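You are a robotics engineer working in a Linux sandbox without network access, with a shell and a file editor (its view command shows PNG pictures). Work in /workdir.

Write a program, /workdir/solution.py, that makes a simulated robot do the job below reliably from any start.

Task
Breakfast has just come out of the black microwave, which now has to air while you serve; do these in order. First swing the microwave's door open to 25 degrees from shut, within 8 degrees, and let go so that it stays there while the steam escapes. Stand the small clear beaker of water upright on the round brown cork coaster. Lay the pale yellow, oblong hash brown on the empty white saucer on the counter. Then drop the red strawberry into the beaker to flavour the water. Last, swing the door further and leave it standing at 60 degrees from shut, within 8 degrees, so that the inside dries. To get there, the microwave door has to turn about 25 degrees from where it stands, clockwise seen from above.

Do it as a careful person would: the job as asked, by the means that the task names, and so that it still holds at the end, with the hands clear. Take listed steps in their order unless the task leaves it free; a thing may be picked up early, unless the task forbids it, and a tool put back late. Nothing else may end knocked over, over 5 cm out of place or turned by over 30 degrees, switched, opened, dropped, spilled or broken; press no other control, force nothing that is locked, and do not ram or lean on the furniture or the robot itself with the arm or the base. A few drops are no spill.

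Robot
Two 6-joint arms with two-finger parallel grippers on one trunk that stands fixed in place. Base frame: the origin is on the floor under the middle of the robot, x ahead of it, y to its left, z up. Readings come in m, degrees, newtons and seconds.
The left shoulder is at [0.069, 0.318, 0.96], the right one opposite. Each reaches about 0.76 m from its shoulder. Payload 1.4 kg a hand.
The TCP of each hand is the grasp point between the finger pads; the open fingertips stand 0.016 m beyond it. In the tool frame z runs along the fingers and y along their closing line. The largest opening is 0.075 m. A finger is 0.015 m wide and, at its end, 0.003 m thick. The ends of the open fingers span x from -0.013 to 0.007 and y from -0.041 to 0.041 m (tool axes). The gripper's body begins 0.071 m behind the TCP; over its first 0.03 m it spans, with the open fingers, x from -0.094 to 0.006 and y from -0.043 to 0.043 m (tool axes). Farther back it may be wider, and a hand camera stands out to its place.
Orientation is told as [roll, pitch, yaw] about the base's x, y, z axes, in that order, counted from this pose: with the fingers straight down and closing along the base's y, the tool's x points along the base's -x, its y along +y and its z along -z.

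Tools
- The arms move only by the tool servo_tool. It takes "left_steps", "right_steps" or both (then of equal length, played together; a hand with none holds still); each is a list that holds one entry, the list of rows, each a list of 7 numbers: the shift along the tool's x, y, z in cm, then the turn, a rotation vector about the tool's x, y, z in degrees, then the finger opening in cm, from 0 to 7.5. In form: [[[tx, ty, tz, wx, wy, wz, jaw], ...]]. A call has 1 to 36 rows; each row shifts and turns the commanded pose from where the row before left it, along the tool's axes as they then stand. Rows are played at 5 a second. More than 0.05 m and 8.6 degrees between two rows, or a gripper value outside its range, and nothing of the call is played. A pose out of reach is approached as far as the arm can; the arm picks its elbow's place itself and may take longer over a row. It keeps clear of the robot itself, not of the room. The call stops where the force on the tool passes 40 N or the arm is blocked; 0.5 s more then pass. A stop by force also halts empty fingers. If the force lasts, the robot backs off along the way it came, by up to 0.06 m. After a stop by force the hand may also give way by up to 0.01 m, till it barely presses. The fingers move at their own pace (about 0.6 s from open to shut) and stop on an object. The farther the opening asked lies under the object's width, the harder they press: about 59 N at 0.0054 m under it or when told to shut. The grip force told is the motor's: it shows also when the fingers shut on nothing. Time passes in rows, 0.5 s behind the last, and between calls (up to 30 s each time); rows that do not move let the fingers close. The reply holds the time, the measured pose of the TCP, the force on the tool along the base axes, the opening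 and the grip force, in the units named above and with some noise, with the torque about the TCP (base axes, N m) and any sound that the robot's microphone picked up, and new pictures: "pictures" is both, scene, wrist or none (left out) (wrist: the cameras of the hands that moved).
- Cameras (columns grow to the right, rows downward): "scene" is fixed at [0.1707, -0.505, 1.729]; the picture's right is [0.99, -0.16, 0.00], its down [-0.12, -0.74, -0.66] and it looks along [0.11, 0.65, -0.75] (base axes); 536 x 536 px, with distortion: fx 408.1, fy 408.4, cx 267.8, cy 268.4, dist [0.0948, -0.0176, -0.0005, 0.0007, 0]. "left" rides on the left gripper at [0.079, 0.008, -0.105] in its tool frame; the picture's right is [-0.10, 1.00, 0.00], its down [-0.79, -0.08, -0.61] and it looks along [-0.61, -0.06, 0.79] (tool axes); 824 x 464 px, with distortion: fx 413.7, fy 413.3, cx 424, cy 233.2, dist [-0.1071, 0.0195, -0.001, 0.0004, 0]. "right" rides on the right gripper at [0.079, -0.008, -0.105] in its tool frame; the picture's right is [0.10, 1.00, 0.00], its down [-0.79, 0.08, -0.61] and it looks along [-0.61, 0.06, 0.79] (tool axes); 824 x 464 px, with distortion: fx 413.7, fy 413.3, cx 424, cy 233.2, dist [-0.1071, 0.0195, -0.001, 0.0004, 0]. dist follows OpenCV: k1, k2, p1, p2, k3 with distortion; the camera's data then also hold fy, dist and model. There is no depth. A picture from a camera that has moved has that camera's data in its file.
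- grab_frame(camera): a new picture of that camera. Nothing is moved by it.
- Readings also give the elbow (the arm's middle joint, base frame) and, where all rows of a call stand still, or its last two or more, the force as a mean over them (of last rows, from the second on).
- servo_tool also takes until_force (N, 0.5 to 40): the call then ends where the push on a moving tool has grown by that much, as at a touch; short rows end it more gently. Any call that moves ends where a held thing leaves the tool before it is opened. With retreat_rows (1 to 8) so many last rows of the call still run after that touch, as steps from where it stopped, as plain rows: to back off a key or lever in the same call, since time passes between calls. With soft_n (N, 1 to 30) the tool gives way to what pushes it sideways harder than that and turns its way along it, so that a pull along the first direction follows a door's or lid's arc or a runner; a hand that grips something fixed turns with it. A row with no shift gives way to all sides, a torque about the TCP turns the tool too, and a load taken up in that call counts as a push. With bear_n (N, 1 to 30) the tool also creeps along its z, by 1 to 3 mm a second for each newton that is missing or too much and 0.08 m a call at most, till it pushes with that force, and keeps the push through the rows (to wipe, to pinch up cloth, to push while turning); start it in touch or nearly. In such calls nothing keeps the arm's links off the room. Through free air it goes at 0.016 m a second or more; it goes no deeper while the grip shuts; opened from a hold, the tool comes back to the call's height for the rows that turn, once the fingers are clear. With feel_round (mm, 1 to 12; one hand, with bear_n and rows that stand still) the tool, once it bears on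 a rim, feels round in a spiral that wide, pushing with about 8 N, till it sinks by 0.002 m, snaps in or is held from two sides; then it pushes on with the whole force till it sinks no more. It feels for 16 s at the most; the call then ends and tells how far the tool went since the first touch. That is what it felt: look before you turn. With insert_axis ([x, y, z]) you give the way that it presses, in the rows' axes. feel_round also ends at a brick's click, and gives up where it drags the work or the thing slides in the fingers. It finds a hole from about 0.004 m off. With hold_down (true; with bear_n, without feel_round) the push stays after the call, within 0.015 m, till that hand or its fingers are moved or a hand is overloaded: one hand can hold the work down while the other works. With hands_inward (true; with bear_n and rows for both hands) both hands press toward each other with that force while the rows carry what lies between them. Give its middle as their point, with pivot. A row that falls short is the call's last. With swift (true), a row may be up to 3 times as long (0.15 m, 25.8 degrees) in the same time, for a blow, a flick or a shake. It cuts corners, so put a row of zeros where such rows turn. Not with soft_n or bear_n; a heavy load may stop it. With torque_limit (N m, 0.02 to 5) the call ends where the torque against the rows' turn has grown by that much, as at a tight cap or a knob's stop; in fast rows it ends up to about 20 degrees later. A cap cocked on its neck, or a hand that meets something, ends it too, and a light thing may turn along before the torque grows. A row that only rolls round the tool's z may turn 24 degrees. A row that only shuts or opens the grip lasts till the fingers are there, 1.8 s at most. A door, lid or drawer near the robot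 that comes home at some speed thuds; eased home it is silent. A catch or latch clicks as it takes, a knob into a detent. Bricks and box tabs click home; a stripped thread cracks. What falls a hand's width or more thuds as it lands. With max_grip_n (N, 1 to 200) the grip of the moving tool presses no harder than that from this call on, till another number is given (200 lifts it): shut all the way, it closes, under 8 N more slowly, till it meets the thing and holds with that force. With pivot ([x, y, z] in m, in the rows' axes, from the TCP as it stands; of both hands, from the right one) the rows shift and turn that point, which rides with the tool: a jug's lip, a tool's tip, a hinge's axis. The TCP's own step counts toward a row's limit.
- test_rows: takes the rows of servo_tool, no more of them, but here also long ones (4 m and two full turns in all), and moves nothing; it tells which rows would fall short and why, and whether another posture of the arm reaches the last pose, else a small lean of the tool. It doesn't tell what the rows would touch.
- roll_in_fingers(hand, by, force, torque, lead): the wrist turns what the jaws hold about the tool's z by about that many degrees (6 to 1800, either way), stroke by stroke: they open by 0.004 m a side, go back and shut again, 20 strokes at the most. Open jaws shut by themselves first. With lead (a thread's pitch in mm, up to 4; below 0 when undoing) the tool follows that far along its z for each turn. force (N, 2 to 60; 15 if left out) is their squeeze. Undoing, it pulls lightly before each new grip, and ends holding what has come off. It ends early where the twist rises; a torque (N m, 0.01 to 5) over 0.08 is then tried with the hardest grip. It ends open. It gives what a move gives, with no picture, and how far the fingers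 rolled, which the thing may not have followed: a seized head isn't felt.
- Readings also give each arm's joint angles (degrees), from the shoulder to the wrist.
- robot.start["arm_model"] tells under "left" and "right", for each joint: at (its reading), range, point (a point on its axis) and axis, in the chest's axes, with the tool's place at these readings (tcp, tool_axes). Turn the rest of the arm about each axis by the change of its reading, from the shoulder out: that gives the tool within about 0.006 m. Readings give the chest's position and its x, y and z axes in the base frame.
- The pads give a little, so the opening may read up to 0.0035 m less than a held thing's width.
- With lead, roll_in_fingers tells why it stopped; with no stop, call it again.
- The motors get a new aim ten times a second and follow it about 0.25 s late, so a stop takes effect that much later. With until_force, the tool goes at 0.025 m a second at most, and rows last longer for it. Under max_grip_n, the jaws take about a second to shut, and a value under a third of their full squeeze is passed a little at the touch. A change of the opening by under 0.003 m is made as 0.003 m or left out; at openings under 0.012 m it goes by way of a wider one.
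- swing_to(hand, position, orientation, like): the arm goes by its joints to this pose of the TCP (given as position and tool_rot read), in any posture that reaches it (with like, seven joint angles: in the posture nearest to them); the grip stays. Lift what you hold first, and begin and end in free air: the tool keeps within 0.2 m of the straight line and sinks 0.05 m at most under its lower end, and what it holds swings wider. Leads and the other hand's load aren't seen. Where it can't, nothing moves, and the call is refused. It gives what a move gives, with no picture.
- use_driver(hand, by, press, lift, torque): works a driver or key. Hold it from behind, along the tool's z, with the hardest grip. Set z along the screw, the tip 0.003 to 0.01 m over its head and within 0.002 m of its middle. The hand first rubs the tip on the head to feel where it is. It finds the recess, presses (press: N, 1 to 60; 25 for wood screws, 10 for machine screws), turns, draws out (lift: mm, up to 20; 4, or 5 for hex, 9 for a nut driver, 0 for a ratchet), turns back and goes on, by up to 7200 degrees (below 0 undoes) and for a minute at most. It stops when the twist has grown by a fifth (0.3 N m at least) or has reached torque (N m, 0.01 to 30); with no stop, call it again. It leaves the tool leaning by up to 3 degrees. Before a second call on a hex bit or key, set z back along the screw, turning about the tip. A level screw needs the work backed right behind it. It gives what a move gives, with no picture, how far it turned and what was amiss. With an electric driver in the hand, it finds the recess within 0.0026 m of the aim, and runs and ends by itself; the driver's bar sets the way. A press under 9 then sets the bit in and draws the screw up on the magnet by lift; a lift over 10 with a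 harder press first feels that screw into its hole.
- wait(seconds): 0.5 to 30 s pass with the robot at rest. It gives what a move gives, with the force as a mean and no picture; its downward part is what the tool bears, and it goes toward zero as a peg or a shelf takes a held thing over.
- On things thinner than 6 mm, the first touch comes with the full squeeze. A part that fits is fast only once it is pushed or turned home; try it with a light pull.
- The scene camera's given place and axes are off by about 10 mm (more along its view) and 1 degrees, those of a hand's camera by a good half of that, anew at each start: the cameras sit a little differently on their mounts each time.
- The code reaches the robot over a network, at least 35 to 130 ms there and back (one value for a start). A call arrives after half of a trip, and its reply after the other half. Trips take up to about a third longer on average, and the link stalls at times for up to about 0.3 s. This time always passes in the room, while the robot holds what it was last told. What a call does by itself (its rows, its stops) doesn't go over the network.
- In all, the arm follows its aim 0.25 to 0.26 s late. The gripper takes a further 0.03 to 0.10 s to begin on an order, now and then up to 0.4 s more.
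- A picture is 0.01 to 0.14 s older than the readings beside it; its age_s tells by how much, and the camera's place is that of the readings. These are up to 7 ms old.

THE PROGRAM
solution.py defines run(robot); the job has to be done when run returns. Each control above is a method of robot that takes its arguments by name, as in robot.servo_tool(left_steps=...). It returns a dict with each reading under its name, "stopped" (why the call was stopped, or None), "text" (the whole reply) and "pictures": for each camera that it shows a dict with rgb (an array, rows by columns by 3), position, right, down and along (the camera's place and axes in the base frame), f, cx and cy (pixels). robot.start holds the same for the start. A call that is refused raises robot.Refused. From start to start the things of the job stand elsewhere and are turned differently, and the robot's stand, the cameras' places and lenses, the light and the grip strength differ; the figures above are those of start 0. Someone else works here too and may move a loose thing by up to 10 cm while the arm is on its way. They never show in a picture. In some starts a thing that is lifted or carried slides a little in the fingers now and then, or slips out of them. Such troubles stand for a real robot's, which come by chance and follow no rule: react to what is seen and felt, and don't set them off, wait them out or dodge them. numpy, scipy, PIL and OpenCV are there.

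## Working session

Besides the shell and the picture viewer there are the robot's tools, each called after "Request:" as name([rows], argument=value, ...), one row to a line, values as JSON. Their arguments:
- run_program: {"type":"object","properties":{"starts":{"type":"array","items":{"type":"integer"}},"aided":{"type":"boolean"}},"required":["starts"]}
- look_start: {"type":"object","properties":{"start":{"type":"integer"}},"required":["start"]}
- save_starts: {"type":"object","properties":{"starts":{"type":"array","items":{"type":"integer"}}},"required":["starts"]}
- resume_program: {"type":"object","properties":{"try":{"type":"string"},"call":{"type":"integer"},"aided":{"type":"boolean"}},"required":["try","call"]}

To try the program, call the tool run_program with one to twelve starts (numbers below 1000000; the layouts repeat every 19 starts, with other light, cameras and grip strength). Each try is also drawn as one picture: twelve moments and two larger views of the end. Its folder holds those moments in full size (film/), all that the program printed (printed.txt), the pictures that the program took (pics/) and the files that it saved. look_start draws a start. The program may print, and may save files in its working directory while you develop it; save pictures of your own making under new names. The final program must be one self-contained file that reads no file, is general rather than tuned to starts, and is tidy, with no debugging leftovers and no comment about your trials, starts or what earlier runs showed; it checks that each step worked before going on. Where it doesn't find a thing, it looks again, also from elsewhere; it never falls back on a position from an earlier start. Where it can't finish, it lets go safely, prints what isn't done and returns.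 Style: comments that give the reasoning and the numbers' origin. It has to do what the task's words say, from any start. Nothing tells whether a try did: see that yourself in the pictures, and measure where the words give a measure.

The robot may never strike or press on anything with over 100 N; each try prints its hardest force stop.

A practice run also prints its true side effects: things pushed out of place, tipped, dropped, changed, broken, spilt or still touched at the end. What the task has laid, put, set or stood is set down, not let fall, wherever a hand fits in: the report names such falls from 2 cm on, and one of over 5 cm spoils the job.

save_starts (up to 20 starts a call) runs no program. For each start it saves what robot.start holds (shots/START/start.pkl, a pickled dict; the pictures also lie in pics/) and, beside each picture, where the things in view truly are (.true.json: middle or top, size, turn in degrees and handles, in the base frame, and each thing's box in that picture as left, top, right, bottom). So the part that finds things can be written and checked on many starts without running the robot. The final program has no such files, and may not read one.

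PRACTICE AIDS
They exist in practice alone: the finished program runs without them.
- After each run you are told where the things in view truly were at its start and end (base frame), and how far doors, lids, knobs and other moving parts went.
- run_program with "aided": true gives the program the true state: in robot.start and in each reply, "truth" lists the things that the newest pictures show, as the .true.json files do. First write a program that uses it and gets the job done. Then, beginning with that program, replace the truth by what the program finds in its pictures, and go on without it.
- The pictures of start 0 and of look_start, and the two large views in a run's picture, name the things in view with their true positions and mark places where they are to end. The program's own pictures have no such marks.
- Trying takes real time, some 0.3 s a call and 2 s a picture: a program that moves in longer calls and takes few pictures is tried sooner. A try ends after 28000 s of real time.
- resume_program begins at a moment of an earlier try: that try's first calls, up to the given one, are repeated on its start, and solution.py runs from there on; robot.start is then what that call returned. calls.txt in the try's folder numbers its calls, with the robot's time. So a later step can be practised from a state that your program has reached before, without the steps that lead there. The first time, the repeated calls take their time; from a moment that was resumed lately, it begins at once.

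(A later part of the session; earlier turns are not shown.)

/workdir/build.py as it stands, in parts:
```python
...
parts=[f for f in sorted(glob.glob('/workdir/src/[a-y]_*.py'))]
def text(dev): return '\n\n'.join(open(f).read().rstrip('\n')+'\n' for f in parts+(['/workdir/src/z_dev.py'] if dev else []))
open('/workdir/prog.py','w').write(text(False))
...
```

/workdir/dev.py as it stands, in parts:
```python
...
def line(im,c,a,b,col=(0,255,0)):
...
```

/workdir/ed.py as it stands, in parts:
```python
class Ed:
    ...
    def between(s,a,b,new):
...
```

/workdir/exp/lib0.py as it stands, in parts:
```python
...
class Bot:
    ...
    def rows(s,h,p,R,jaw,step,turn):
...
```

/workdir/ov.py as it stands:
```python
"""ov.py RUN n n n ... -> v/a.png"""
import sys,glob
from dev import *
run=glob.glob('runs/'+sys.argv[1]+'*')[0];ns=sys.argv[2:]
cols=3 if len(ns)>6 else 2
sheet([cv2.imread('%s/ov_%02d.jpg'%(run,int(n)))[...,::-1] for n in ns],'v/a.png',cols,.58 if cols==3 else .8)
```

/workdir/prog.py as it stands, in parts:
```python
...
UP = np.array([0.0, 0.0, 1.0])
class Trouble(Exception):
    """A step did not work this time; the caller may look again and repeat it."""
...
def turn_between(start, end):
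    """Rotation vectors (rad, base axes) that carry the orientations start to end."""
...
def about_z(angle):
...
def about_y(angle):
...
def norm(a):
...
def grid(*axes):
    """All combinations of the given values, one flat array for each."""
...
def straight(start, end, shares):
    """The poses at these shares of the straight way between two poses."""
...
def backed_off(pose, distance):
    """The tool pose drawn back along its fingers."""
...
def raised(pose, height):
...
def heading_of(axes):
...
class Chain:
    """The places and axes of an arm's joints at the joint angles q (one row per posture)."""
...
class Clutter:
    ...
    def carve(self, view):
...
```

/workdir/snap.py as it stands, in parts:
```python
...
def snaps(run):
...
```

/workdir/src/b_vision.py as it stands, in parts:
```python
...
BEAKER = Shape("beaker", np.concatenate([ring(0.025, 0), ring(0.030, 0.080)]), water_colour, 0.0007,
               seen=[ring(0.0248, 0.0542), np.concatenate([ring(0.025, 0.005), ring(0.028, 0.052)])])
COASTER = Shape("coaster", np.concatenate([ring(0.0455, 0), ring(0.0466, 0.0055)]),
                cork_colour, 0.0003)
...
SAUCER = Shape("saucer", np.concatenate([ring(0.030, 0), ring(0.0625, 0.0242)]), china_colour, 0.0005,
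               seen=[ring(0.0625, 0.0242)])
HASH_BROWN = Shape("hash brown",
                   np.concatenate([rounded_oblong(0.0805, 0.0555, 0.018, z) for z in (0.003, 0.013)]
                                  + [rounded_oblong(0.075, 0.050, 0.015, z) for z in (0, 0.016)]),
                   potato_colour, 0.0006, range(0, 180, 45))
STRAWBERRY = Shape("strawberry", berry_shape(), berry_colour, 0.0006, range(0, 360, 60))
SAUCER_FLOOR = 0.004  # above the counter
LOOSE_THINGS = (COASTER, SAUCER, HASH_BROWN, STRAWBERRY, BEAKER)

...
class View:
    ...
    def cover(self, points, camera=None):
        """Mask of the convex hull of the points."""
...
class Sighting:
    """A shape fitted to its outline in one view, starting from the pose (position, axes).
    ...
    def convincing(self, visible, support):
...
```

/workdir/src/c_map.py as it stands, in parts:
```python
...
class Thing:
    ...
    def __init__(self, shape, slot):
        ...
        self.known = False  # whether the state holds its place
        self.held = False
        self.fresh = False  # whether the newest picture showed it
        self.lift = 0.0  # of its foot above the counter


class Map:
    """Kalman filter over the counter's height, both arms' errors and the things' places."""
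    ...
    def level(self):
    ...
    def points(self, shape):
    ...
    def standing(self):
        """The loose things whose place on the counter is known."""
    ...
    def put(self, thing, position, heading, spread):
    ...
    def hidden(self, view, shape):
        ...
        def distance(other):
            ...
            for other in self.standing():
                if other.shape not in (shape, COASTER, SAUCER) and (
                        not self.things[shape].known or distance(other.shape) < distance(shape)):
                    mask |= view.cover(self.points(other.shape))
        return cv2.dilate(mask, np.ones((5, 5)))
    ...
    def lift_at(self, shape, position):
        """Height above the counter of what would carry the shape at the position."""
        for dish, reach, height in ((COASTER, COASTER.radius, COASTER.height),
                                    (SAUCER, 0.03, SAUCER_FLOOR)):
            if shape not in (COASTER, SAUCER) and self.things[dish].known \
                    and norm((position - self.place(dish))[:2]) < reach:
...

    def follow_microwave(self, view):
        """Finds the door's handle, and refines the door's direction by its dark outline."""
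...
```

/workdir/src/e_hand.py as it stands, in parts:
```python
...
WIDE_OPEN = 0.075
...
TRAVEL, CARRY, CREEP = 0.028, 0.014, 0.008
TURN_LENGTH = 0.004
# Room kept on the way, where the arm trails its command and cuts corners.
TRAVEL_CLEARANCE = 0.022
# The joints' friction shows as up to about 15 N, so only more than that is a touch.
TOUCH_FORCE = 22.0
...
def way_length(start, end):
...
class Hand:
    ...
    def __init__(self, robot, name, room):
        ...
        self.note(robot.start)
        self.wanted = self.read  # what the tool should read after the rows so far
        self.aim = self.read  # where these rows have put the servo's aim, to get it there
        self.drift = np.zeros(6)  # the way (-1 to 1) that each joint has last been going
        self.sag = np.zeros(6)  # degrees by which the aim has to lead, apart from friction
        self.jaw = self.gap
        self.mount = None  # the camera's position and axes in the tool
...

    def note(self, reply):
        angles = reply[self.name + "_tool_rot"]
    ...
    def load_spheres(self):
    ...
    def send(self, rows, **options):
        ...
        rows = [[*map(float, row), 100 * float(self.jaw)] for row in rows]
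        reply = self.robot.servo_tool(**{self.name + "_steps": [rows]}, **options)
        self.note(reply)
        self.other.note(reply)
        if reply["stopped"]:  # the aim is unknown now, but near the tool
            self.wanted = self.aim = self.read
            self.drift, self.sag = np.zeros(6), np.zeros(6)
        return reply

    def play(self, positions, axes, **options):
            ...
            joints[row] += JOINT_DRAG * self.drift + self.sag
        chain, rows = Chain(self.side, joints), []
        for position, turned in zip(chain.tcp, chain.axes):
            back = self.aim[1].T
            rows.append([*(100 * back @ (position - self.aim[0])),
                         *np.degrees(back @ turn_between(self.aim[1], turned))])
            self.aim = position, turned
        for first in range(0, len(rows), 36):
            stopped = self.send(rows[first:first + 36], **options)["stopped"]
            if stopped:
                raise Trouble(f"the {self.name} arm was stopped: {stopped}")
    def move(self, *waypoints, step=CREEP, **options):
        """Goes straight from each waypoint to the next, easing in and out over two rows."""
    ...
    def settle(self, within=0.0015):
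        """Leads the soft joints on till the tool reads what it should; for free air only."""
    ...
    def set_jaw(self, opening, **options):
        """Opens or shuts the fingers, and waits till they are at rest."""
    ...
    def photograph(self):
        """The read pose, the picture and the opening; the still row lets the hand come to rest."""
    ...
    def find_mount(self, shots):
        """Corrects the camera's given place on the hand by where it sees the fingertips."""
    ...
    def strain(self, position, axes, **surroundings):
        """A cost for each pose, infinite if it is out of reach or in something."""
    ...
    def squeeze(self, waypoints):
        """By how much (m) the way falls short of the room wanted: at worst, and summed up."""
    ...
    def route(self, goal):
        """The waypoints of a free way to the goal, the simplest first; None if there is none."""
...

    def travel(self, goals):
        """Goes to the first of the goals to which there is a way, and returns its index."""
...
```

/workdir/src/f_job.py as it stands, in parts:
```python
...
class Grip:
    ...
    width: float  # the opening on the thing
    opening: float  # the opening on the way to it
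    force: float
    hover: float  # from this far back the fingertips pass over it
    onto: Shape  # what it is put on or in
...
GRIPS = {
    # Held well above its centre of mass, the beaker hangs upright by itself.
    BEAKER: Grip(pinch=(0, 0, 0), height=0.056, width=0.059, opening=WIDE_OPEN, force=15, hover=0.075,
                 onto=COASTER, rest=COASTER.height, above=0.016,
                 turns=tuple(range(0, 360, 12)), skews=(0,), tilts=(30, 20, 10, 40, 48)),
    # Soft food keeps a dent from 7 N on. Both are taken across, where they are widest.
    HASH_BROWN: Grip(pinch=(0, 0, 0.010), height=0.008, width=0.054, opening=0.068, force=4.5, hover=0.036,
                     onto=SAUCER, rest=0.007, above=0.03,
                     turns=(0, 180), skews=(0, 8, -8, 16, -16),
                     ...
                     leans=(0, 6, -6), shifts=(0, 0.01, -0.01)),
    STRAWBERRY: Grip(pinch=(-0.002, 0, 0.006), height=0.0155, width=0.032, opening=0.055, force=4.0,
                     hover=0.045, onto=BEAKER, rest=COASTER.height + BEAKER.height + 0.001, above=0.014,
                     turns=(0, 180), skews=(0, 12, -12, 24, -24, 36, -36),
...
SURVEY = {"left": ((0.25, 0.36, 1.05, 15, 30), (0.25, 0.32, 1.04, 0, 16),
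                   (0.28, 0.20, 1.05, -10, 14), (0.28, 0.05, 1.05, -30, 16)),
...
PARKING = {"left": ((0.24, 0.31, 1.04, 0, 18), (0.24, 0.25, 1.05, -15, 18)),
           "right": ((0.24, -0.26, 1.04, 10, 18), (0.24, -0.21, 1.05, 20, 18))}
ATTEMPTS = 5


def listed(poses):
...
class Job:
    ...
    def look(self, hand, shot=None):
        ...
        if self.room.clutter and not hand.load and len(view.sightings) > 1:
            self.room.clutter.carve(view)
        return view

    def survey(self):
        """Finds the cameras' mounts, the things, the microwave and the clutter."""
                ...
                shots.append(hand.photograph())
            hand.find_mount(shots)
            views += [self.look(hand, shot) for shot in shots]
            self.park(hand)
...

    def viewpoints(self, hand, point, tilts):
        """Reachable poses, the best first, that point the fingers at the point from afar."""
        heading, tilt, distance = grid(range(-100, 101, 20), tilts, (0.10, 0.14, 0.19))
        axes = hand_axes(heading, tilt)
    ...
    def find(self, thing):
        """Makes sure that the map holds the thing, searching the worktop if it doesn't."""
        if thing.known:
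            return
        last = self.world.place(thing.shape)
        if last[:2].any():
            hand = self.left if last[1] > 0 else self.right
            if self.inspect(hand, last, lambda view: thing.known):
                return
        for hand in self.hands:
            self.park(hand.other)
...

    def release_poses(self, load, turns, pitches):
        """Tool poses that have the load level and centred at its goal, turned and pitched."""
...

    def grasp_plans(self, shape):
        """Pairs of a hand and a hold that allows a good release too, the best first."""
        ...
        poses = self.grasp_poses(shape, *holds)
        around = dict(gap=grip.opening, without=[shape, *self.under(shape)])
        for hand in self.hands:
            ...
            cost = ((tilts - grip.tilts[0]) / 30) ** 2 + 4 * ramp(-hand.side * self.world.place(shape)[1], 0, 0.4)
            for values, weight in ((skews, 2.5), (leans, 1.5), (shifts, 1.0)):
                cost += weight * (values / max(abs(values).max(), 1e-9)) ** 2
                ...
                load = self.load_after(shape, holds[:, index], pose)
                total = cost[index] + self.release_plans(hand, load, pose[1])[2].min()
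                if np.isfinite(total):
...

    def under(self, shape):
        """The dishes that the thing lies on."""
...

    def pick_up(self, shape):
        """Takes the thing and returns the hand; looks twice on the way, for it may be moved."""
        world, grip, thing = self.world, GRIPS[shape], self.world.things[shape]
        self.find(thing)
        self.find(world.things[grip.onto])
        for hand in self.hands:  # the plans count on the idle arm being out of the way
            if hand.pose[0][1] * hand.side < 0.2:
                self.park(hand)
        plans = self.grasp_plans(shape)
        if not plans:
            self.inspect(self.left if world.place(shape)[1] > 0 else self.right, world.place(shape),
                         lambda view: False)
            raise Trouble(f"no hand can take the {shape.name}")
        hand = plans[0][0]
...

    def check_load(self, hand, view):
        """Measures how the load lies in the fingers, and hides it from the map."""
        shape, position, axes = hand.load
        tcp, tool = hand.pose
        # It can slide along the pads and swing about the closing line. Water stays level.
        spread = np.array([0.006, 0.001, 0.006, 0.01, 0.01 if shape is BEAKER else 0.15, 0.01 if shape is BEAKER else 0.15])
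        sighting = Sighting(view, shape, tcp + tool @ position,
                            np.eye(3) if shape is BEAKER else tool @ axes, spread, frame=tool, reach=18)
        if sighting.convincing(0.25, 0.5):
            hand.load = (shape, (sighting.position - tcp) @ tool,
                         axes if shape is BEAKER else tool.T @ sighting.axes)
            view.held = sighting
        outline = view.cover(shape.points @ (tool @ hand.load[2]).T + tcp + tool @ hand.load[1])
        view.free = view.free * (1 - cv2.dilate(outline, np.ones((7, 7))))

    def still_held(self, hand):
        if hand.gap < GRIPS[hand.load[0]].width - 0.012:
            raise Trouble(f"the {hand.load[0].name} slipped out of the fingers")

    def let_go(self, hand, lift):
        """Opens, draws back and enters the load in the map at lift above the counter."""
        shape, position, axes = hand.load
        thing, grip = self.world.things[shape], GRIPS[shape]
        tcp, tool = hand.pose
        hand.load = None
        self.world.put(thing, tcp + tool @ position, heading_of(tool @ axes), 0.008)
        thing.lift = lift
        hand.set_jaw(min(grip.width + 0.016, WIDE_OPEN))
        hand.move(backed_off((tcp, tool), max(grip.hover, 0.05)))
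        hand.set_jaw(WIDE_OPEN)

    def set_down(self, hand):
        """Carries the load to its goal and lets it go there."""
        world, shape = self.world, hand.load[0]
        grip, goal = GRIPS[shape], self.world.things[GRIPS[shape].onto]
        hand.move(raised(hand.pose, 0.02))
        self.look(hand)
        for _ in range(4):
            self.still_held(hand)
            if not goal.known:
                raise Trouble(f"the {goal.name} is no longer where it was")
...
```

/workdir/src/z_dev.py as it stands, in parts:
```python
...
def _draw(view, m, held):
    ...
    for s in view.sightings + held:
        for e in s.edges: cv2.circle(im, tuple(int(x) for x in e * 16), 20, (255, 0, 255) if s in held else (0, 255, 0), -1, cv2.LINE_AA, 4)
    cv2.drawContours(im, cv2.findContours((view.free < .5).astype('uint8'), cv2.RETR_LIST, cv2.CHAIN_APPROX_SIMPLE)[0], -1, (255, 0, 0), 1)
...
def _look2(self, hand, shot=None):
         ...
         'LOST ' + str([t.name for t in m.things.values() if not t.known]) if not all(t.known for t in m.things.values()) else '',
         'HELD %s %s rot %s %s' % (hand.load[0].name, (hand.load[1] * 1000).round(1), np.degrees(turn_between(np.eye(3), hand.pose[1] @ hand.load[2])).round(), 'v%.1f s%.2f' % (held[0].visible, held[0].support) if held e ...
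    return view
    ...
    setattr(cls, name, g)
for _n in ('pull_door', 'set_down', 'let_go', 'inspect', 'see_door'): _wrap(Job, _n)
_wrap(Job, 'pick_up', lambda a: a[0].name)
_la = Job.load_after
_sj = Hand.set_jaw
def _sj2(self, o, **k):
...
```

```bash
cd /workdir; for s in 0 2 7; do echo == $s; grep -E 'TOUCH|REL|JAW 0 |!!|max_grip' runs/006_start$s/log.txt | sed -E 's/ \[0\.[0-9 .-]+\] err/ err/; s/\{.max_grip_n.: /{/' | cut -c1-130; done
```

```text
== 0
TOUCH left [12.9  7.7  4.3  1.7  0.9  0.8  0.5  0.4] after look 0.9 level 0.850202638088568
TOUCH right [13.2  8.9  5.1  2.  -0.8 -1.6 -1.8 -1.9] after look -0.8 level 0.8499435797642005
JAW 0 left true [0.4485 0.1536 0.87  ] h3 t30 lean0 z-level 0.0202
 #74 t112.6 l n2 jaw0.0 err [1.2 0.4 0.1] 0.3 F [0.4, -1.1, 0.4] gap 0.0519 7.7 {4.5}  
 #75 t113.5 l n2 jaw0.0 err [1.2 0.4 0.1] 0.3 F [0.3, 0.1, -0.2] gap 0.0519 8.6 {4.5}  
REL 4.5 [ 2.3 -0.3 12.7] gap 0.0519
REL 4.5 [ 2.2 -0.5 12.8] gap 0.0519
REL 4.5 [ 2.7 -0.8 13.1] gap 0.0519
!! pick_up the hash brown is not in front of the hand
== 2
TOUCH left [11.5  6.9  4.5  1.9  0.9  0.8  0.3  0.2] after look 0.7 level 0.8486143781072357
TOUCH right [11.6  7.8  3.4  0.9 -0.7 -0.8 -0.9 -1. ] after look -1.0 level 0.8483895574292657
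JAW 0 left true [0.491  0.1683 0.8681] h91 t5 lean0 z-level 0.0197
 #69 t106.9 l n2 jaw0.0 err [0.5 1.  0.9] 0.4 F [-2.5, 0.8, 0.2] gap 0.0517 7.1 {4.5}  
 #70 t107.8 l n2 jaw0.0 err [0.6 1.  0.9] 0.4 F [-3.0, 0.6, 0.6] gap 0.0517 6.9 {4.5}  
REL 4.5 [-10.2  -2.6  11.9] gap 0.0517
REL 4.5 [-10.3  -2.4  12.4] gap 0.0517
REL 4.5 [-10.6  -2.9  12.7] gap 0.0517
JAW 0 left true [0.4924 0.1804 0.8673] h93 t0 lean-0 z-level 0.0189
 #90 t142.2 l n2 jaw0.0 err [-0.7 -0.3 -0.2] 0.3 F [0.7, 0.7, 2.3] gap 0.0522 7.0 {6}  
 #91 t143.1 l n2 jaw0.0 err [-0.7 -0.3 -0.2] 0.3 F [-1.5, 0.5, 1.1] gap 0.0522 6.9 {6}  
REL 6 [-0.5 -2.   9.2] gap 0.0522
REL 6 [-0.9 -2.1 10.3] gap 0.0522
REL 6 [-1.  -2.5 10.5] gap 0.0522
== 7
TOUCH left [10.3  6.6  3.7  0.9  0.7  0.6  0.4  0.3] after look 0.4 level 0.8501133177731306
TOUCH right [10.1  6.8  1.7 -0.4 -1.3 -1.4 -1.8 -2.5] after look -2.1 level 0.8508642514297196
JAW 0 left true [0.5114 0.1886 0.8711] h-95 t5 lean-0 z-level 0.0198
 #71 t114.9 l n2 jaw0.0 err [-0.1 -0.5  0.6] 0.2 F [1.9, -0.4, 1.5] gap 0.0517 7.1 {4.5}  
 #72 t115.9 l n2 jaw0.0 err [-0.1 -0.5  0.6] 0.2 F [2.4, -0.4, 1.8] gap 0.0517 8.0 {4.5}  
REL 4.5 [ 0.5  1.6 13.5] gap 0.0517
REL 4.5 [ 0.1  1.5 13.8] gap 0.0517
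REL 4.5 [ 0.   1.5 13.3] gap 0.0517
JAW 0 left true [0.5122 0.1855 0.8712] h-95 t5 lean0 z-level 0.0200
 #96 t159.2 l n2 jaw0.0 err [0.1 0.2 0.7] 0.1 F [-3.7, 0.1, -0.3] gap 0.0517 7.8 {6}  
 #97 t160.2 l n2 jaw0.0 err [0.1 0.2 0.7] 0.1 F [-4.3, 0.8, 0.8] gap 0.0517 7.0 {6}  
REL 6 [ 1.1  0.5 13.4] gap 0.0517
REL 6 [ 1.6  1.  14. ] gap 0.0517
REL 6 [ 1.4  1.9 13.1] gap 0.0517
```

```bash
cd /workdir && sed -n '/>> let_go/,$p' runs/006_start0/log.txt | sed -E 's/ F \[.*gap/ gap/' | cut -c1-170; python - <<'E'
from snap import *
st,L,S=snaps('006_start0');print([(i+1,s['truth']['hash brown']['centre']) for i,s in enumerate(S)][-4:])
E
python ov.py 006_start0 20 21
```

```text
>> let_go 
JAW 0.07 left true [0.4471 0.1555 0.8697] h3 t30 lean0 z-level 0.0200
 #82 t123.3 l n2 jaw7.0 [0.4477 0.1484 0.8755] err [-1.5  1.6 -1.4] 0.4 gap 0.0699 0.0   
 #83 t125.7 l n9 jaw7.0 [0.4198 0.1475 0.9148] err [-2.6  1.2 -4.8] 1.1 gap 0.0699 0.2   
 #84 t126.9 l n2 jaw7.5 [0.4213 0.147  0.9178] err [-1.1  0.7 -1.8] 0.5 gap 0.0748 0.1   
 #85 t127.6 l n1 jaw7.5 [0.4213 0.147  0.9178] err [-1.1  0.7 -1.8] 0.5 gap 0.0748 0.1   
LOOK 20 l lev 0.8496 door 0.0 hash v1.0 s1.00 f1.0 x0[0, 0]| stra v1.0 s1.00 f1.0 x5[0, 4]|  
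>> pick_up hash brown
 #86 t131.2 l n12 jaw7.5 [0.2393 0.311  1.0417] err [-1.5  1.2 -1.4] 0.3 gap 0.0748 0.0   
 #87 t135.1 l n13 jaw7.5 [0.4291 0.1465 0.9072] err [-0.  -0.2 -0.7] 0.3 gap 0.0748 0.1   
 #88 t136.3 l n2 jaw6.8 [0.4306 0.1456 0.908 ] err [ 1.5 -1.1  0.1] 0.5 gap 0.0679 0.1   
 #89 t137.1 l n1 jaw6.8 [0.4306 0.1456 0.908 ] err [ 1.5 -1.1  0.1] 0.5 gap 0.0679 0.0   
LOOK 21 l lev 0.8496 door 0.0 stra v1.0 s1.00 f1.0 x1[0, 4]| LOST ['hash brown'] 
 #90 t138.7 l n2 jaw6.8 [0.4307 0.1455 0.908 ] err [ 1.6 -1.2  0.1] 0.5 gap 0.0679 0.0   
 #91 t139.9 l n3 jaw6.8 [0.431  0.1454 0.908 ] err [ 0.6 -0.1 -0.6] 0.0 gap 0.0679 0.1   
 #92 t141.0 l n2 jaw7.5 [0.4319 0.1451 0.9087] err [ 1.5 -0.4  0.1] 0.3 gap 0.0748 0.1   
!! pick_up the hash brown is not in front of the hand
END 313s
[(18, [0.451, 0.156, 0.873]), (19, [0.45, 0.156, 0.882]), (20, [0.452, 0.156, 0.858]), (21, [0.485, 0.244, 0.858])]
```

View /workdir/v/a.png

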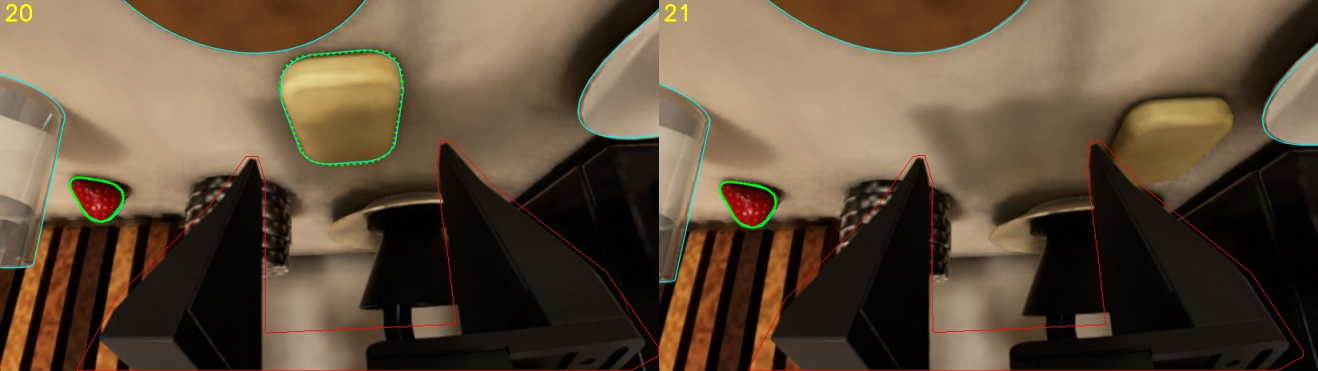

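```bash
cd /workdir && python - <<'E'
from ed import Ed
e=Ed('e_hand.py')
e.between("        chain, rows = Chain(self.side, joints), []","        for first in range",'''        chain, rows = Chain(self.side, joints), []
        for aim in zip(chain.tcp, chain.axes):
            parts = int(way_length(self.aim, aim) / LONGEST_ROW) + 1
            for position, turned in zip(*straight(self.aim, aim, np.arange(1, parts + 1) / parts)):
                back = self.aim[1].T
                rows.append([*(100 * back @ (position - self.aim[0])),
                             *np.degrees(back @ turn_between(self.aim[1], turned))])
                self.aim = position, turned
''')
e("TURN_LENGTH = 0.004\n","TURN_LENGTH = 0.004\nLONGEST_ROW = 0.034  # 8.5 degrees, just within the servo's limit\n")
e('''        reply = self.robot.servo_tool(**{self.name + "_steps": [rows]}, **options)
''','''        try:
            reply = self.robot.servo_tool(**{self.name + "_steps": [rows]}, **options)
        except self.robot.Refused as refusal:
            self.start_afresh()
            raise Trouble(f"the {self.name} arm refused a move: {refusal}")
''')
e('''        if reply["stopped"]:  # the aim is unknown now, but near the tool
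            self.wanted = self.aim = self.read
            self.drift, self.sag = np.zeros(6), np.zeros(6)
''','''        if reply["stopped"]:
            self.start_afresh()
''')
e('''        self.wanted = self.read  # what the tool should read after the rows so far
        self.aim = self.read  # where these rows have put the servo's aim, to get it there
        self.drift = np.zeros(6)  # the way (-1 to 1) that each joint has last been going
        self.sag = np.zeros(6)  # degrees by which the aim has to lead, apart from friction
''','''        self.start_afresh()
''')
e('''    def note(self, reply):''','''    def start_afresh(self):
        """At the start and after a stop, the servo's aim is taken to be where the tool is."""
        self.wanted = self.read  # what the tool should read after the rows so far
        self.aim = self.read  # where these rows have put the servo's aim, to get it there
        self.drift = np.zeros(6)  # the way (-1 to 1) that each joint has last been going
        self.sag = np.zeros(6)  # degrees by which the aim has to lead, apart from friction

    def note(self, reply):''')
e('''    def travel(self, goals):''','''    def rise(self, height):
        """Goes up to this height over the counter, and back if need be, as far as is free."""
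        start = self.pose
        missing = self.world.level + height - start[0][2]
        if missing < 0.005:
            return
        back = -start[0] * [1, 1, 0] / norm(start[0][:2])
        for share in (1, 0.6, 0.3):
            for slope in (0, 0.5, 1):
                goal = start[0] + share * missing * (UP + slope * back), start[1]
                if self.squeeze([start, goal])[0] <= 0:
                    return self.move(goal, step=CARRY)

    def travel(self, goals):''')

e=Ed('c_map.py')
e('''        self.held = False
''','''        self.held = False  # by a hand or, the strawberry, by the beaker
''')
e('''                if other.shape not in (shape, COASTER, SAUCER) and (
                        not self.things[shape].known or distance(other.shape) < distance(shape)):
                    mask''','''                if other.shape not in (shape, *DISHES) and (
                        not self.things[shape].known or distance(other.shape) < distance(shape)
                        or (shape in DISHES and other.lift > 0)):
                    mask''')
e("if shape not in (COASTER, SAUCER) and self.things[dish].known","if shape not in DISHES and self.things[dish].known")
e("(SAUCER, 0.03, SAUCER_FLOOR)):","(SAUCER, 0.04, IN_SAUCER)):")
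e=Ed('b_vision.py')
e("SAUCER_FLOOR = 0.004  # above the counter\n","IN_SAUCER = 0.007  # this high above the counter the hash brown rests on the saucer's slope\nDISHES = (COASTER, SAUCER)\n")

e=Ed('f_job.py')
e("force=4.5, hover=0.036","force=3.0, hover=0.036")
e("force=4.0,","force=3.0,")
e("rest=0.007, above=0.03,","rest=IN_SAUCER, above=0.03,")
e("BEAKER.height + 0.001, above=0.014","BEAKER.height - 0.004, above=0.02")
e("rest=COASTER.height, above=0.016","rest=COASTER.height, above=0.02")
e("ATTEMPTS = 5\n",'''HANDLE_OPENING, HANDLE_FORCE = 0.042, 40  # the catch may take up to 40 N
# From this height the fingers clear the beaker, wherever it may have been put.
SEARCH_HEIGHT = 0.125
ATTEMPTS = 6
''')
e('''            hand.find_mount(shots)
''','''            for pose in listed(PARKING[hand.name]) + listed(SURVEY[hand.name]):
                if hand.find_mount(shots):
                    break
                hand.travel([(pose[0] + [0.04, 0, 0], pose[1])])  # more counter behind the tips
                shots.append(hand.photograph())
''')
e('''grid(range(-100, 101, 20), tilts, (0.10, 0.14, 0.19))''','''grid(range(-100, 101, 20), tilts, (0.13, 0.16, 0.2))''')
e('''        if thing.known:
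            return
        last = self.world.place(thing.shape)
        if last[:2].any():
            hand = self.left if last[1] > 0 else self.right
            if self.inspect(hand, last, lambda view: thing.known):
                return
''','''        if thing.known or thing.held:
            return
        for hand in self.hands:
            hand.rise(SEARCH_HEIGHT)
        last = self.world.place(thing.shape)
        if last[:2].any() and self.inspect(self.nearest_hand(last), last, lambda view: thing.known):
            return
''')
e('''    def viewpoints(self, hand''','''    def nearest_hand(self, point):
        return min(self.hands, key=lambda hand: norm((hand.pose[0] - point)[:2]) - 0.5 * hand.side * point[1])

    def viewpoints(self, hand''')
e.between("    def release_poses","    def grasp_plans",'''    def goal_of(self, shape):
        """Where the thing's foot is to be when it is let go."""
        grip = GRIPS[shape]
        return self.world.place(grip.onto) * [1, 1, 0] + (self.world.level + grip.rest) * UP

    @staticmethod
    def release_poses(load, goal, turns, pitches):
        """Tool poses that have the load level and centred at the goal, turned and pitched."""
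        shape, position, axes = load
        middle = (shape.points.min(axis=0) + shape.points.max(axis=0)) / 2
        tool = about_z(turns) @ axes.T @ about_y(pitches)
        return goal + middle[2] * UP - tool @ (position + axes @ middle), tool

    def release_plans(self, hand, load, goal, now):
        """Turns, pitches and their costs for letting the load go; now: the tool's axes."""
        shape = load[0]
        grip = GRIPS[shape]
        rolled = shape is STRAWBERRY and goal[2] > self.world.level + 0.03  # it may drop in any way up
        swing, pitches = grid(range(-140, 141, 10), (0, -15, 15, -30, 30) if rolled else (0,))
        turns = heading_of(now @ load[2]) + swing
        poses = self.release_poses(load, goal, turns, pitches)
        cost = 0.5 * (swing / 60) ** 2 + 0.3 * (pitches / 15) ** 2
        around = dict(gap=grip.release, without=[shape, *self.under(goal)])
        cost += hand.strain(*poses, load=load_spheres(*load), **around)
        for pose in (raised(poses, grip.above), backed_off(poses, grip.hover)):
            cost += 0.3 * hand.strain(*pose, load=np.zeros((0, 4)), **around)
        return turns, pitches, cost

''')
e("    opening: float  # the opening on the way to it\n","    opening: float  # the opening on the way to it\n    release: float  # and to let it go\n")
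e("opening=WIDE_OPEN, force=15","opening=WIDE_OPEN, release=WIDE_OPEN, force=15")
e("opening=0.068, force","opening=0.068, release=0.063, force")
e("opening=0.055, force","opening=0.055, release=0.044, force")
e("without=[shape, *self.under(shape)])","without=[shape, *self.under(self.world.place(shape))])")
e("((skews, 2.5), (leans","((skews, 16 if shape is HASH_BROWN else 2.5), (leans")
e("self.release_plans(hand, load, pose[1])","self.release_plans(hand, load, self.goal_of(shape), pose[1])")
e.between("    def under(self","    def pick_up",'''    def under(self, point):
        """The things that the point lies on or in."""
        return [thing.shape for thing in self.world.standing()
                if point[2] > self.world.level + 0.002
                and norm((point - self.world.place(thing.shape))[:2]) < thing.shape.radius]

''')
e('''        self.find(thing)
        self.find(world.things[grip.onto])
        for hand in self.hands:  # the plans count on the idle arm being out of the way
            if hand.pose[0][1] * hand.side < 0.2:
                self.park(hand)
        plans = self.grasp_plans(shape)
        if not plans:
            self.inspect(self.left if world.place(shape)[1] > 0 else self.right, world.place(shape),
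                         lambda view: False)
''','''        for hand in self.hands:  # the plans count on the idle arm being out of the way
            if hand.pose[0][1] * hand.side < 0.2:
                self.park(hand)
        plans = self.grasp_plans(shape)
        if not plans:  # more pictures carve away more of what seems to be in the way
            self.inspect(self.nearest_hand(world.place(shape)), world.place(shape), lambda view: False)
''')
e.between("    def check_load","","""    def check_load(self, hand, view):
        \"\"\"Measures how the load lies in the fingers, and hides it from the map.\"\"\"
        shape, position, axes = hand.load
        tcp, tool = hand.pose
        # It can slide along the pads and swing about the closing line. Water stays level.
        swing, start = (0.01, np.eye(3)) if shape is BEAKER else (0.15, tool @ axes)
        spread = np.array([0.006, 0.001, 0.006, 0.01, swing, swing])
        fits = [Sighting(view, shape, tcp + tool @ position, start, spread, frame=tool, reach=reach,
                         by_colour=shape is not BEAKER) for reach in (10, 24)]
        view.held = best = max(fits, key=lambda sighting: sighting.merit)
        if best.convincing(0.25, 0.55):
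            hand.load = shape, (best.position - tcp) @ tool, axes if shape is BEAKER else tool.T @ best.axes
        outline = view.cover(shape.points @ (tool @ hand.load[2]).T + tcp + tool @ hand.load[1])
        view.free = view.free * (1 - cv2.dilate(outline, np.ones((7, 7))))

    def holds(self, hand):
        return hand.gap > GRIPS[hand.load[0]].width - 0.012

    def look_with_load(self, hand):
        if self.holds(hand):
            self.look(hand)
        if not self.holds(hand):
            raise Trouble(f"the {hand.load[0].name} slipped out of the fingers")

    def unload(self, hand, spread):
        \"\"\"Enters the load in the map where it is now, or under there.\"\"\"
        shape, position, axes = hand.load
        tcp, tool = hand.pose
        thing, place = self.world.things[shape], tcp + tool @ position
        self.world.put(thing, place, heading_of(tool @ axes), spread)
        thing.lift, thing.fresh, hand.load = self.world.lift_at(shape, place), False, None

    def let_go(self, hand, release):
        \"\"\"Lowers the load to the release pose, opens and draws back.\"\"\"
        grip = GRIPS[hand.load[0]]
        hand.move(raised(release, 0.008))
        hand.settle()
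        # 3 mm too low, which the soft joints take up, so that it rests before it is let go.
        hand.move(raised(release, -0.003), step=0.004)
        self.unload(hand, 0.008)
        hand.set_jaw(grip.release)
        hand.sag = np.zeros(6)
        hand.move(backed_off(release, grip.hover))
        hand.set_jaw(WIDE_OPEN)

    def carry(self, hand, goal):
        \"\"\"Brings the load over the goal, and returns its turn and pitch there.\"\"\"
        turns, pitches, cost = self.release_plans(hand, hand.load, goal, hand.pose[1])
        plans = [(turns[index], pitches[index]) for index in cheapest(cost, 6)]
        above = GRIPS[hand.load[0]].above
        plan = plans[hand.travel([raised(self.release_poses(hand.load, goal, *plan), above)
                                  for plan in plans])]
        hand.settle(0.003)
        self.look_with_load(hand)
        return plan

    def look_around(self, hand, thing):
        \"\"\"Looks for the thing past the load, which is kept level, from farther back.\"\"\"
        position, axes = hand.pose
        behind = axes @ [1, 0, -1] * [1, 1, 0]  # the camera's side
        behind /= norm(behind)
        for back, swing in ((0.05, 25), (0.05, -25), (0.11, 25), (0.11, -25)):
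            turned = about_z(swing)
            goal = position + back * turned @ behind + 0.02 * UP, turned @ axes
            if np.isfinite(hand.strain(goal[0][None], goal[1][None])[0]) and hand.route(goal):
                hand.travel([goal])
                self.look_with_load(hand)
                if thing.fresh:
                    return
        raise Trouble(f"the {thing.name} is not to be seen past the {hand.load[0].name}")

    def set_down(self, hand):
        \"\"\"Carries the load to its goal, makes sure that this is still there, and lets go.\"\"\"
        shape = hand.load[0]
        onto = self.world.things[GRIPS[shape].onto]
        hand.move(raised(hand.pose, 0.025))
        hand.settle(0.004)
        self.look_with_load(hand)
        for _ in range(4):
            if not onto.known:
                self.look_around(hand, onto)
            plan = self.carry(hand, self.goal_of(shape))
            release = self.release_poses(hand.load, self.goal_of(shape), *plan)
            if not onto.fresh:
                self.look_around(hand, onto)
            elif norm((release[0] - hand.pose[0])[:2]) < 0.012 and release[0][2] < hand.pose[0][2] - 0.008:
                return self.let_go(hand, release)
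        raise Trouble(f"the {onto.name} is not under the hand")

    def put_aside(self, hand, origin):
        \"\"\"Sets the load down where it was taken from or, if that is no longer free, nearby.\"\"\"
        world, shape = self.world, hand.load[0]
        x, y = grid(np.arange(0.34, 0.5, 0.02), np.arange(-0.2, 0.3, 0.02))
        spots = np.stack([x, y, world.level + 0 * x], axis=-1)
        spots = spots[self.room.distance(spots + 0.003 * UP, [], world.door_angle)[0] > shape.radius + 0.02]
        for spot in [origin, *spots[np.argsort(norm(spots - origin))[:6]]]:
            try:
                plan = self.carry(hand, spot)
                return self.let_go(hand, self.release_poses(hand.load, spot, *plan))
            except Trouble:
                if not hand.load or not self.holds(hand):
                    return

    def recover(self, hand, origin):
        \"\"\"After trouble with a load: empties the hand and looks where the thing is now.\"\"\"
        thing = self.world.things[hand.load[0]]
        hand.set_jaw(0)  # shuts on nothing if the load is gone
        if self.holds(hand):
            self.put_aside(hand, origin)
        if hand.load and not self.holds(hand):
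            self.unload(hand, 0.02)
            hand.rise(SEARCH_HEIGHT)
            hand.set_jaw(WIDE_OPEN)
        if not hand.load:
            self.confirm(hand, thing)

    def confirm(self, hand, thing):
        \"\"\"Looks at a thing that has left the fingers till it is seen, wherever that is.\"\"\"
        world = self.world
        place = world.place(thing.shape)
        found = lambda view: thing.fresh
        if thing.shape is STRAWBERRY:  # it lies in the beaker, or else has to be found anew
            thing.known = False

            def found(view):
                thing.held = not thing.fresh and world.in_beaker(view)
                return thing.fresh or thing.held
        if not found(self.look(hand)) and not self.inspect(hand, place, found):
            thing.known = False

    def at_goal(self, shape):
        world, thing = self.world, self.world.things[shape]
        if shape is STRAWBERRY:
            return thing.held
        # The beaker's foot is wholly on the coaster up to 0.021 from the middle.
        return thing.known and norm((world.place(shape) - self.goal_of(shape))[:2]) < 0.018

    def serve(self, shape):
        \"\"\"One attempt; True once the thing is seen at its goal.\"\"\"
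        for thing in self.world.things.values():
            self.find(thing)
        if self.at_goal(shape):
            return True
        origin = self.world.place(shape)
        hand = self.pick_up(shape)
        try:
            self.set_down(hand)
        except Trouble:
            if hand.load:
                self.recover(hand, origin)
            raise
        self.confirm(hand, self.world.things[shape])
        return self.at_goal(shape)

    # ------------------------------------------------------------------------ the whole

    def attempt(self, step):
        for _ in range(ATTEMPTS):
            try:
                if step():
                    return True
            except Trouble as trouble:
                print("Trouble:", trouble)
                if any(hand.load for hand in self.hands):
                    return False
        return False

    def finish(self):
        \"\"\"Leaves the hands open and clear of everything.\"\"\"
        for hand in self.hands:
            try:
                if hand.load:  # no planned way was left, so it is lowered till it rests
                    tcp, tool = hand.pose
                    foot = (tcp + tool @ hand.load[1])[2] - self.world.level
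                    try:
                        hand.move(raised(hand.pose, -foot), step=0.004, until_force=TOUCH_FORCE)
                    finally:
                        self.unload(hand, 0.02)
                        hand.set_jaw(WIDE_OPEN)
                hand.rise(SEARCH_HEIGHT)
            except Trouble as trouble:
                print("Trouble:", trouble)


def run(robot):
    job = Job(robot)
    steps = [("the look round", job.survey),
             ("the door at 25 degrees", lambda: job.swing_door(25)),
             ("the beaker on the coaster", lambda: job.serve(BEAKER)),
             ("the hash brown on the saucer", lambda: job.serve(HASH_BROWN)),
             ("the strawberry in the beaker", lambda: job.serve(STRAWBERRY)),
             ("the door at 60 degrees", lambda: job.swing_door(60))]
    for index, (name, step) in enumerate(steps):
        if not job.attempt(step):
            print("Not done:", ", ".join(name for name, _ in steps[index:]))
            break
    job.finish()
""")
e('''            self.room.clutter.carve(view)

    def park''','''            self.room.clutter.carve(view)
        return True

    def park''')
e=Ed('c_map.py')
e('''    def follow_microwave(self''','''    def in_beaker(self, view):
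        """Whether the view shows the strawberry's red in the beaker's water."""
        water = view.cover(BEAKER.seen + self.place(BEAKER)) * view.free
        red = (view.channels[1] > 0.35) & (view.channels[2] > -0.25)
        view.redness = (red * water).sum() / max(water.sum(), 1)
        return view.redness > 0.06

    def follow_microwave(self''')
e=Ed('z_dev.py')
e("('pull_door', 'set_down', 'let_go', 'inspect', 'see_door')","('pull_door', 'set_down', 'let_go', 'inspect', 'see_door', 'look_around', 'put_aside', 'recover', 'confirm')")
e("_la = Job.load_after\n","""_ib = Map.in_beaker
def _ib2(self, view):
    r = _ib(self, view); _log('RED %.3f' % view.redness); return r
Map.in_beaker = _ib2
""")
e("'v%.1f s%.2f' % (held[0].visible, held[0].support) if held else 'unseen')","'v%.1f s%.2f true %s' % (held[0].visible, held[0].support, [((np.array(_T[n]['centre']) - hand.pose[0] - hand.pose[1] @ (hand.load[1] + hand.load[2] @ (sh.points.min(0) + sh.points.max(0)) / 2)) * 1000).round() for n, sh in _NAME.items() if sh is hand.load[0] and n in _T]))")
e("for e in s.edges:","for e in getattr(s, 'edges', []):")
E
python build.py dev && cat fake.py | head -40
```

```text
"""Kinematic stand-in for planning tests: perfect arm, map filled from the true layout."""
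import sys,time
from dev import *
import prog as S
from prog import *
NAME={'cork coaster':COASTER,'side saucer':SAUCER,'hash brown':HASH_BROWN,'strawberry':STRAWBERRY,'water beaker':BEAKER}
class Fake:
    def __init__(s,st):
        s.start=st;s.p={h:(np.array(st[h+'_position']),Rotation.from_euler('xyz',st[h+'_tool_rot'],degrees=True).as_matrix()@FINGERS_DOWN) for h in('left','right')};s.gap={'left':.075,'right':.075};s.rows=0;s.calls=0;s.trace=[]
    def servo_tool(s,left_steps=None,right_steps=None,**kw):
        h='left' if left_steps else 'right';p,R=s.p[h];rows=(left_steps or right_steps)[0];assert len(rows)<=36
        for r in rows:
            assert norm(np.array(r[:3]))<=5 and norm(np.array(r[3:6]))<=8.6,r
            p=p+R@np.array(r[:3])/100;R=R@turn(np.radians(r[3:6]));s.trace.append((h,p,R))
        s.p[h]=p,R;s.gap[h]=r[6]/100 or {15:.059,4.5:.054,4.0:.032}.get(kw.get('max_grip_n'),.014 if 'max_grip_n' in kw else s.gap[h]);s.rows+=len(rows);s.calls+=1
        o={'stopped':None}
        for h in s.p: o.update({h+'_position':s.p[h][0],h+'_tool_rot':Rotation.from_matrix(s.p[h][1]@FINGERS_DOWN).as_euler('xyz',degrees=True),h+'_finger_gap':s.gap[h]})
        return o
def setup(n,move=None):
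    T=truth(n);rb=Fake(start(n));job=Job(rb);w=job.world
    def look(hand,shot=None):
        for t in [*w.things.values(),w.oven]: t.fresh=True
    job.look=look
    for h in job.hands:
        h.move(raised(h.pose,max(.97-h.pose[0][2],0)),step=TRAVEL)
    job.park(job.right)
    for h in job.hands:
        for pose in listed(SURVEY[h.name]): h.travel([pose])
        job.park(h)
    pv=T['microwave door']['pivot'];w.reset(w.oven.slot,[*pv[:2],0,0],[0]*4);w.oven.known=True
    for k,sh in NAME.items():
        c=np.array(T[k]['centre'])+(about_z(T[k]['yaw'])@[.0046,0,0] if sh is STRAWBERRY else 0)
        w.put(w.things[sh],c,T[k]['yaw'],.001)
    cl=job.room.clutter=Clutter(w);X,Y=np.meshgrid(*[cl.CORNER[i]+(np.arange(cl.SIZE[i])+.5)*cl.STEP for i in(0,1)],indexing='ij');H=np.zeros(X.shape)
    dy=pv[1]-.818;hx=T['hash brown']['centre'][0]
    fx=T['funnel']['centre'][0] if 'funnel' in T else pv[0]+.15
    sx=T['stone coaster']['centre'][0] if 'stone coaster' in T else {10:.588}.get(n,fx-.044)
    dx=T['saucer']['centre'][0] if 'saucer' in T else fx+.017
    for cx,cy,r,h in((sx,.066+dy,.048,.08),(dx,.22+dy,.085,.026),(dx,.22+dy,.055,.125),(dx+.01,.205+dy,.025,.19),(fx,-.273+dy,.055,.06),(fx,-.273+dy,.012,.24)): H=np.maximum(H,h*(np.hypot(X-cx,Y-cy)<r))
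    H=np.maximum(H,.26*((X>fx-.012)&(Y>-.21+dy)&(Y<0+dy)))
```

Request:
run_program(starts=[0,3], aided=true)

```text
start 0: the program ran to its end; ended at 320 s after 182 calls; force stops 0; side effects: water beaker is still touched; picture: runs/007_start0/film.png
truly, at the start (base frame, m): microwave door middle [0.493, 0.626, 1.006], turned to -0.0 degrees (shut 0.0, open 100.0); water beaker middle [0.429, -0.019, 0.89], turned -106.0 degrees; cork coaster middle [0.36, 0.124, 0.853], turned -176.0 degrees; hash brown middle [0.453, 0.154, 0.858], turned 3.0 degrees; side saucer middle [0.397, 0.317, 0.863], turned -88.0 degrees; strawberry middle [0.53, -0.042, 0.865], turned 39.0 degrees; funnel middle [0.611, -0.273, 0.97], turned -90.0 degrees; toothpick canister middle [0.385, 0.865, 0.925], turned -90.0 degrees; microwave stop button middle [0.477, 0.399, 0.901], slid to -0.0 (shut 0.0, open 0.002); microwave start button middle [0.477, 0.355, 0.901], slid to -0.0 (shut 0.0, open 0.002); microwave time dial middle [0.468, 0.377, 1.012], turned to 0.0 degrees (shut 0.0, open 330.0); serving board middle [0.689, -0.184, 0.97], turned -90.0 degrees; serving board middle [0.689, -0.152, 0.963], turned -90.0 degrees; jute shopping bag middle [0.414, -0.68, 0.805], turned -90.0 degrees; board rack middle [0.689, -0.104, 0.915], turned -90.0 degrees; serving board middle [0.689, -0.12, 0.985], turned -90.0 degrees
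truly, at the end (base frame, m): microwave door middle [0.318, 0.713, 1.006], turned to 61.0 degrees (shut 0.0, open 100.0); water beaker middle [0.228, -0.262, 0.987], turned -130.0 degrees; cork coaster middle [0.36, 0.124, 0.853], turned -176.0 degrees; hash brown middle [0.4, 0.318, 0.873], turned -84.0 degrees; side saucer middle [0.397, 0.317, 0.863], turned -88.0 degrees; strawberry middle [0.23, -0.267, 1.002], turned -6.0 degrees; stove kettle middle [-0.237, 0.39, 1.034], turned -140.0 degrees; funnel middle [0.611, -0.273, 0.97], turned -90.0 degrees; microwave time dial middle [0.468, 0.377, 1.012], turned to 0.0 degrees (shut 0.0, open 330.0)
truly, parts that move: microwave door turns from 0 (shut) to 100 (open) degrees: -0 at the start, -0 to 61 on the way, 61 at the end; microwave stop button slides from 0 (shut) to 2 (open) mm: -0 at the start, -0 to -0 on the way, -0 at the end; microwave start button slides from 0 (shut) to 2 (open) mm: -0 at the start, -0 to -0 on the way, -0 at the end; microwave time dial turns from 0 (shut) to 330 (open) degrees: 0 at the start, 0 to 0 on the way, 0 at the end; microwave turntable turns from 0 (shut) to 90 (open) degrees: 0 at the start, 0 to 0 on the way, 0 at the end
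Trouble: the hash brown is not in front of the hand
Trouble: the door's handle is not where it should be
Trouble: the door's handle is not where it should be
Trouble: the door's handle is not where it should be
Trouble: the door's handle is not where it should be
Trouble: the door's handle is not where it should be
Trouble: the door's handle is not where it should be
Not done: the door at 60 degrees

start 3: the program ran to its end; ended at 241 s after 133 calls; force stops 0; side effects: water beaker tipped; spilled 9 ml or g; water beaker is still touched; something was spilt; picture: runs/007_start3/film.png
truly, at the start (base frame, m): microwave door middle [0.493, 0.626, 1.006], turned to 0.0 degrees (shut 0.0, open 100.0); water beaker middle [0.368, -0.081, 0.89], turned -82.0 degrees; cork coaster middle [0.397, 0.144, 0.853], turned 168.0 degrees; hash brown middle [0.495, 0.19, 0.858], turned -81.0 degrees; side saucer middle [0.405, 0.329, 0.863], turned -3.0 degrees; strawberry middle [0.347, 0.066, 0.865], turned -168.0 degrees; microwave start button middle [0.477, 0.355, 0.901], slid to -0.0 (shut 0.0, open 0.002); microwave stop button middle [0.477, 0.399, 0.901], slid to -0.0 (shut 0.0, open 0.002); microwave time dial middle [0.468, 0.377, 1.012], turned to 0.0 degrees (shut 0.0, open 330.0); funnel middle [0.633, -0.287, 0.97], turned -90.0 degrees; saucer middle [0.65, 0.206, 0.863], turned -80.0 degrees; stone coaster middle [0.588, 0.053, 0.888], turned -90.0 degrees; stone coaster middle [0.588, 0.053, 0.877], turned -90.0 degrees; stone coaster middle [0.589, 0.051, 0.899], turned -90.0 degrees; stone coaster middle [0.588, 0.051, 0.91], turned -90.0 degrees; stone coaster middle [0.589, 0.05, 0.866], turned -90.0 degrees
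truly, at the end (base frame, m): microwave door middle [0.418, 0.636, 1.006], turned to 22.6 degrees (shut 0.0, open 100.0); water beaker middle [0.26, 0.501, 0.986], turned -62.0 degrees; cork coaster middle [0.397, 0.144, 0.853], turned 168.0 degrees; hash brown middle [0.405, 0.33, 0.871], turned -90.0 degrees; side saucer middle [0.405, 0.329, 0.863], turned -4.0 degrees; strawberry middle [0.257, 0.499, 0.993], turned 154.0 degrees; microwave time dial middle [0.468, 0.377, 1.012], turned to 0.0 degrees (shut 0.0, open 330.0); microwave stop button middle [0.477, 0.399, 0.901], slid to -0.0 (shut 0.0, open 0.002); microwave start button middle [0.477, 0.355, 0.901], slid to -0.0 (shut 0.0, open 0.002); toothpick canister middle [0.385, 0.865, 0.925], turned -90.0 degrees; funnel middle [0.633, -0.287, 0.97], turned -90.0 degrees
truly, parts that move: microwave door turns from 0 (shut) to 100 (open) degrees: 0 at the start, 0 to 24.7 on the way, 22.6 at the end; microwave start button slides from 0 (shut) to 2 (open) mm: -0 at the start, -0 to -0 on the way, -0 at the end; microwave stop button slides from 0 (shut) to 2 (open) mm: -0 at the start, -0 to -0 on the way, -0 at the end; microwave time dial turns from 0 (shut) to 330 (open) degrees: 0 at the start, 0 to 0 on the way, 0 at the end; microwave turntable turns from 0 (shut) to 90 (open) degrees: 0 at the start, 0 to 0 on the way, 0 at the end
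Trouble: the door's handle is not in front of the hand
Trouble: the door's handle is not in front of the hand
Trouble: the door's handle is not in front of the hand
Trouble: the door's handle is not in front of the hand
Trouble: the door's handle is not in front of the hand
Trouble: the door's handle is not in front of the hand
Not done: the door at 60 degrees
```

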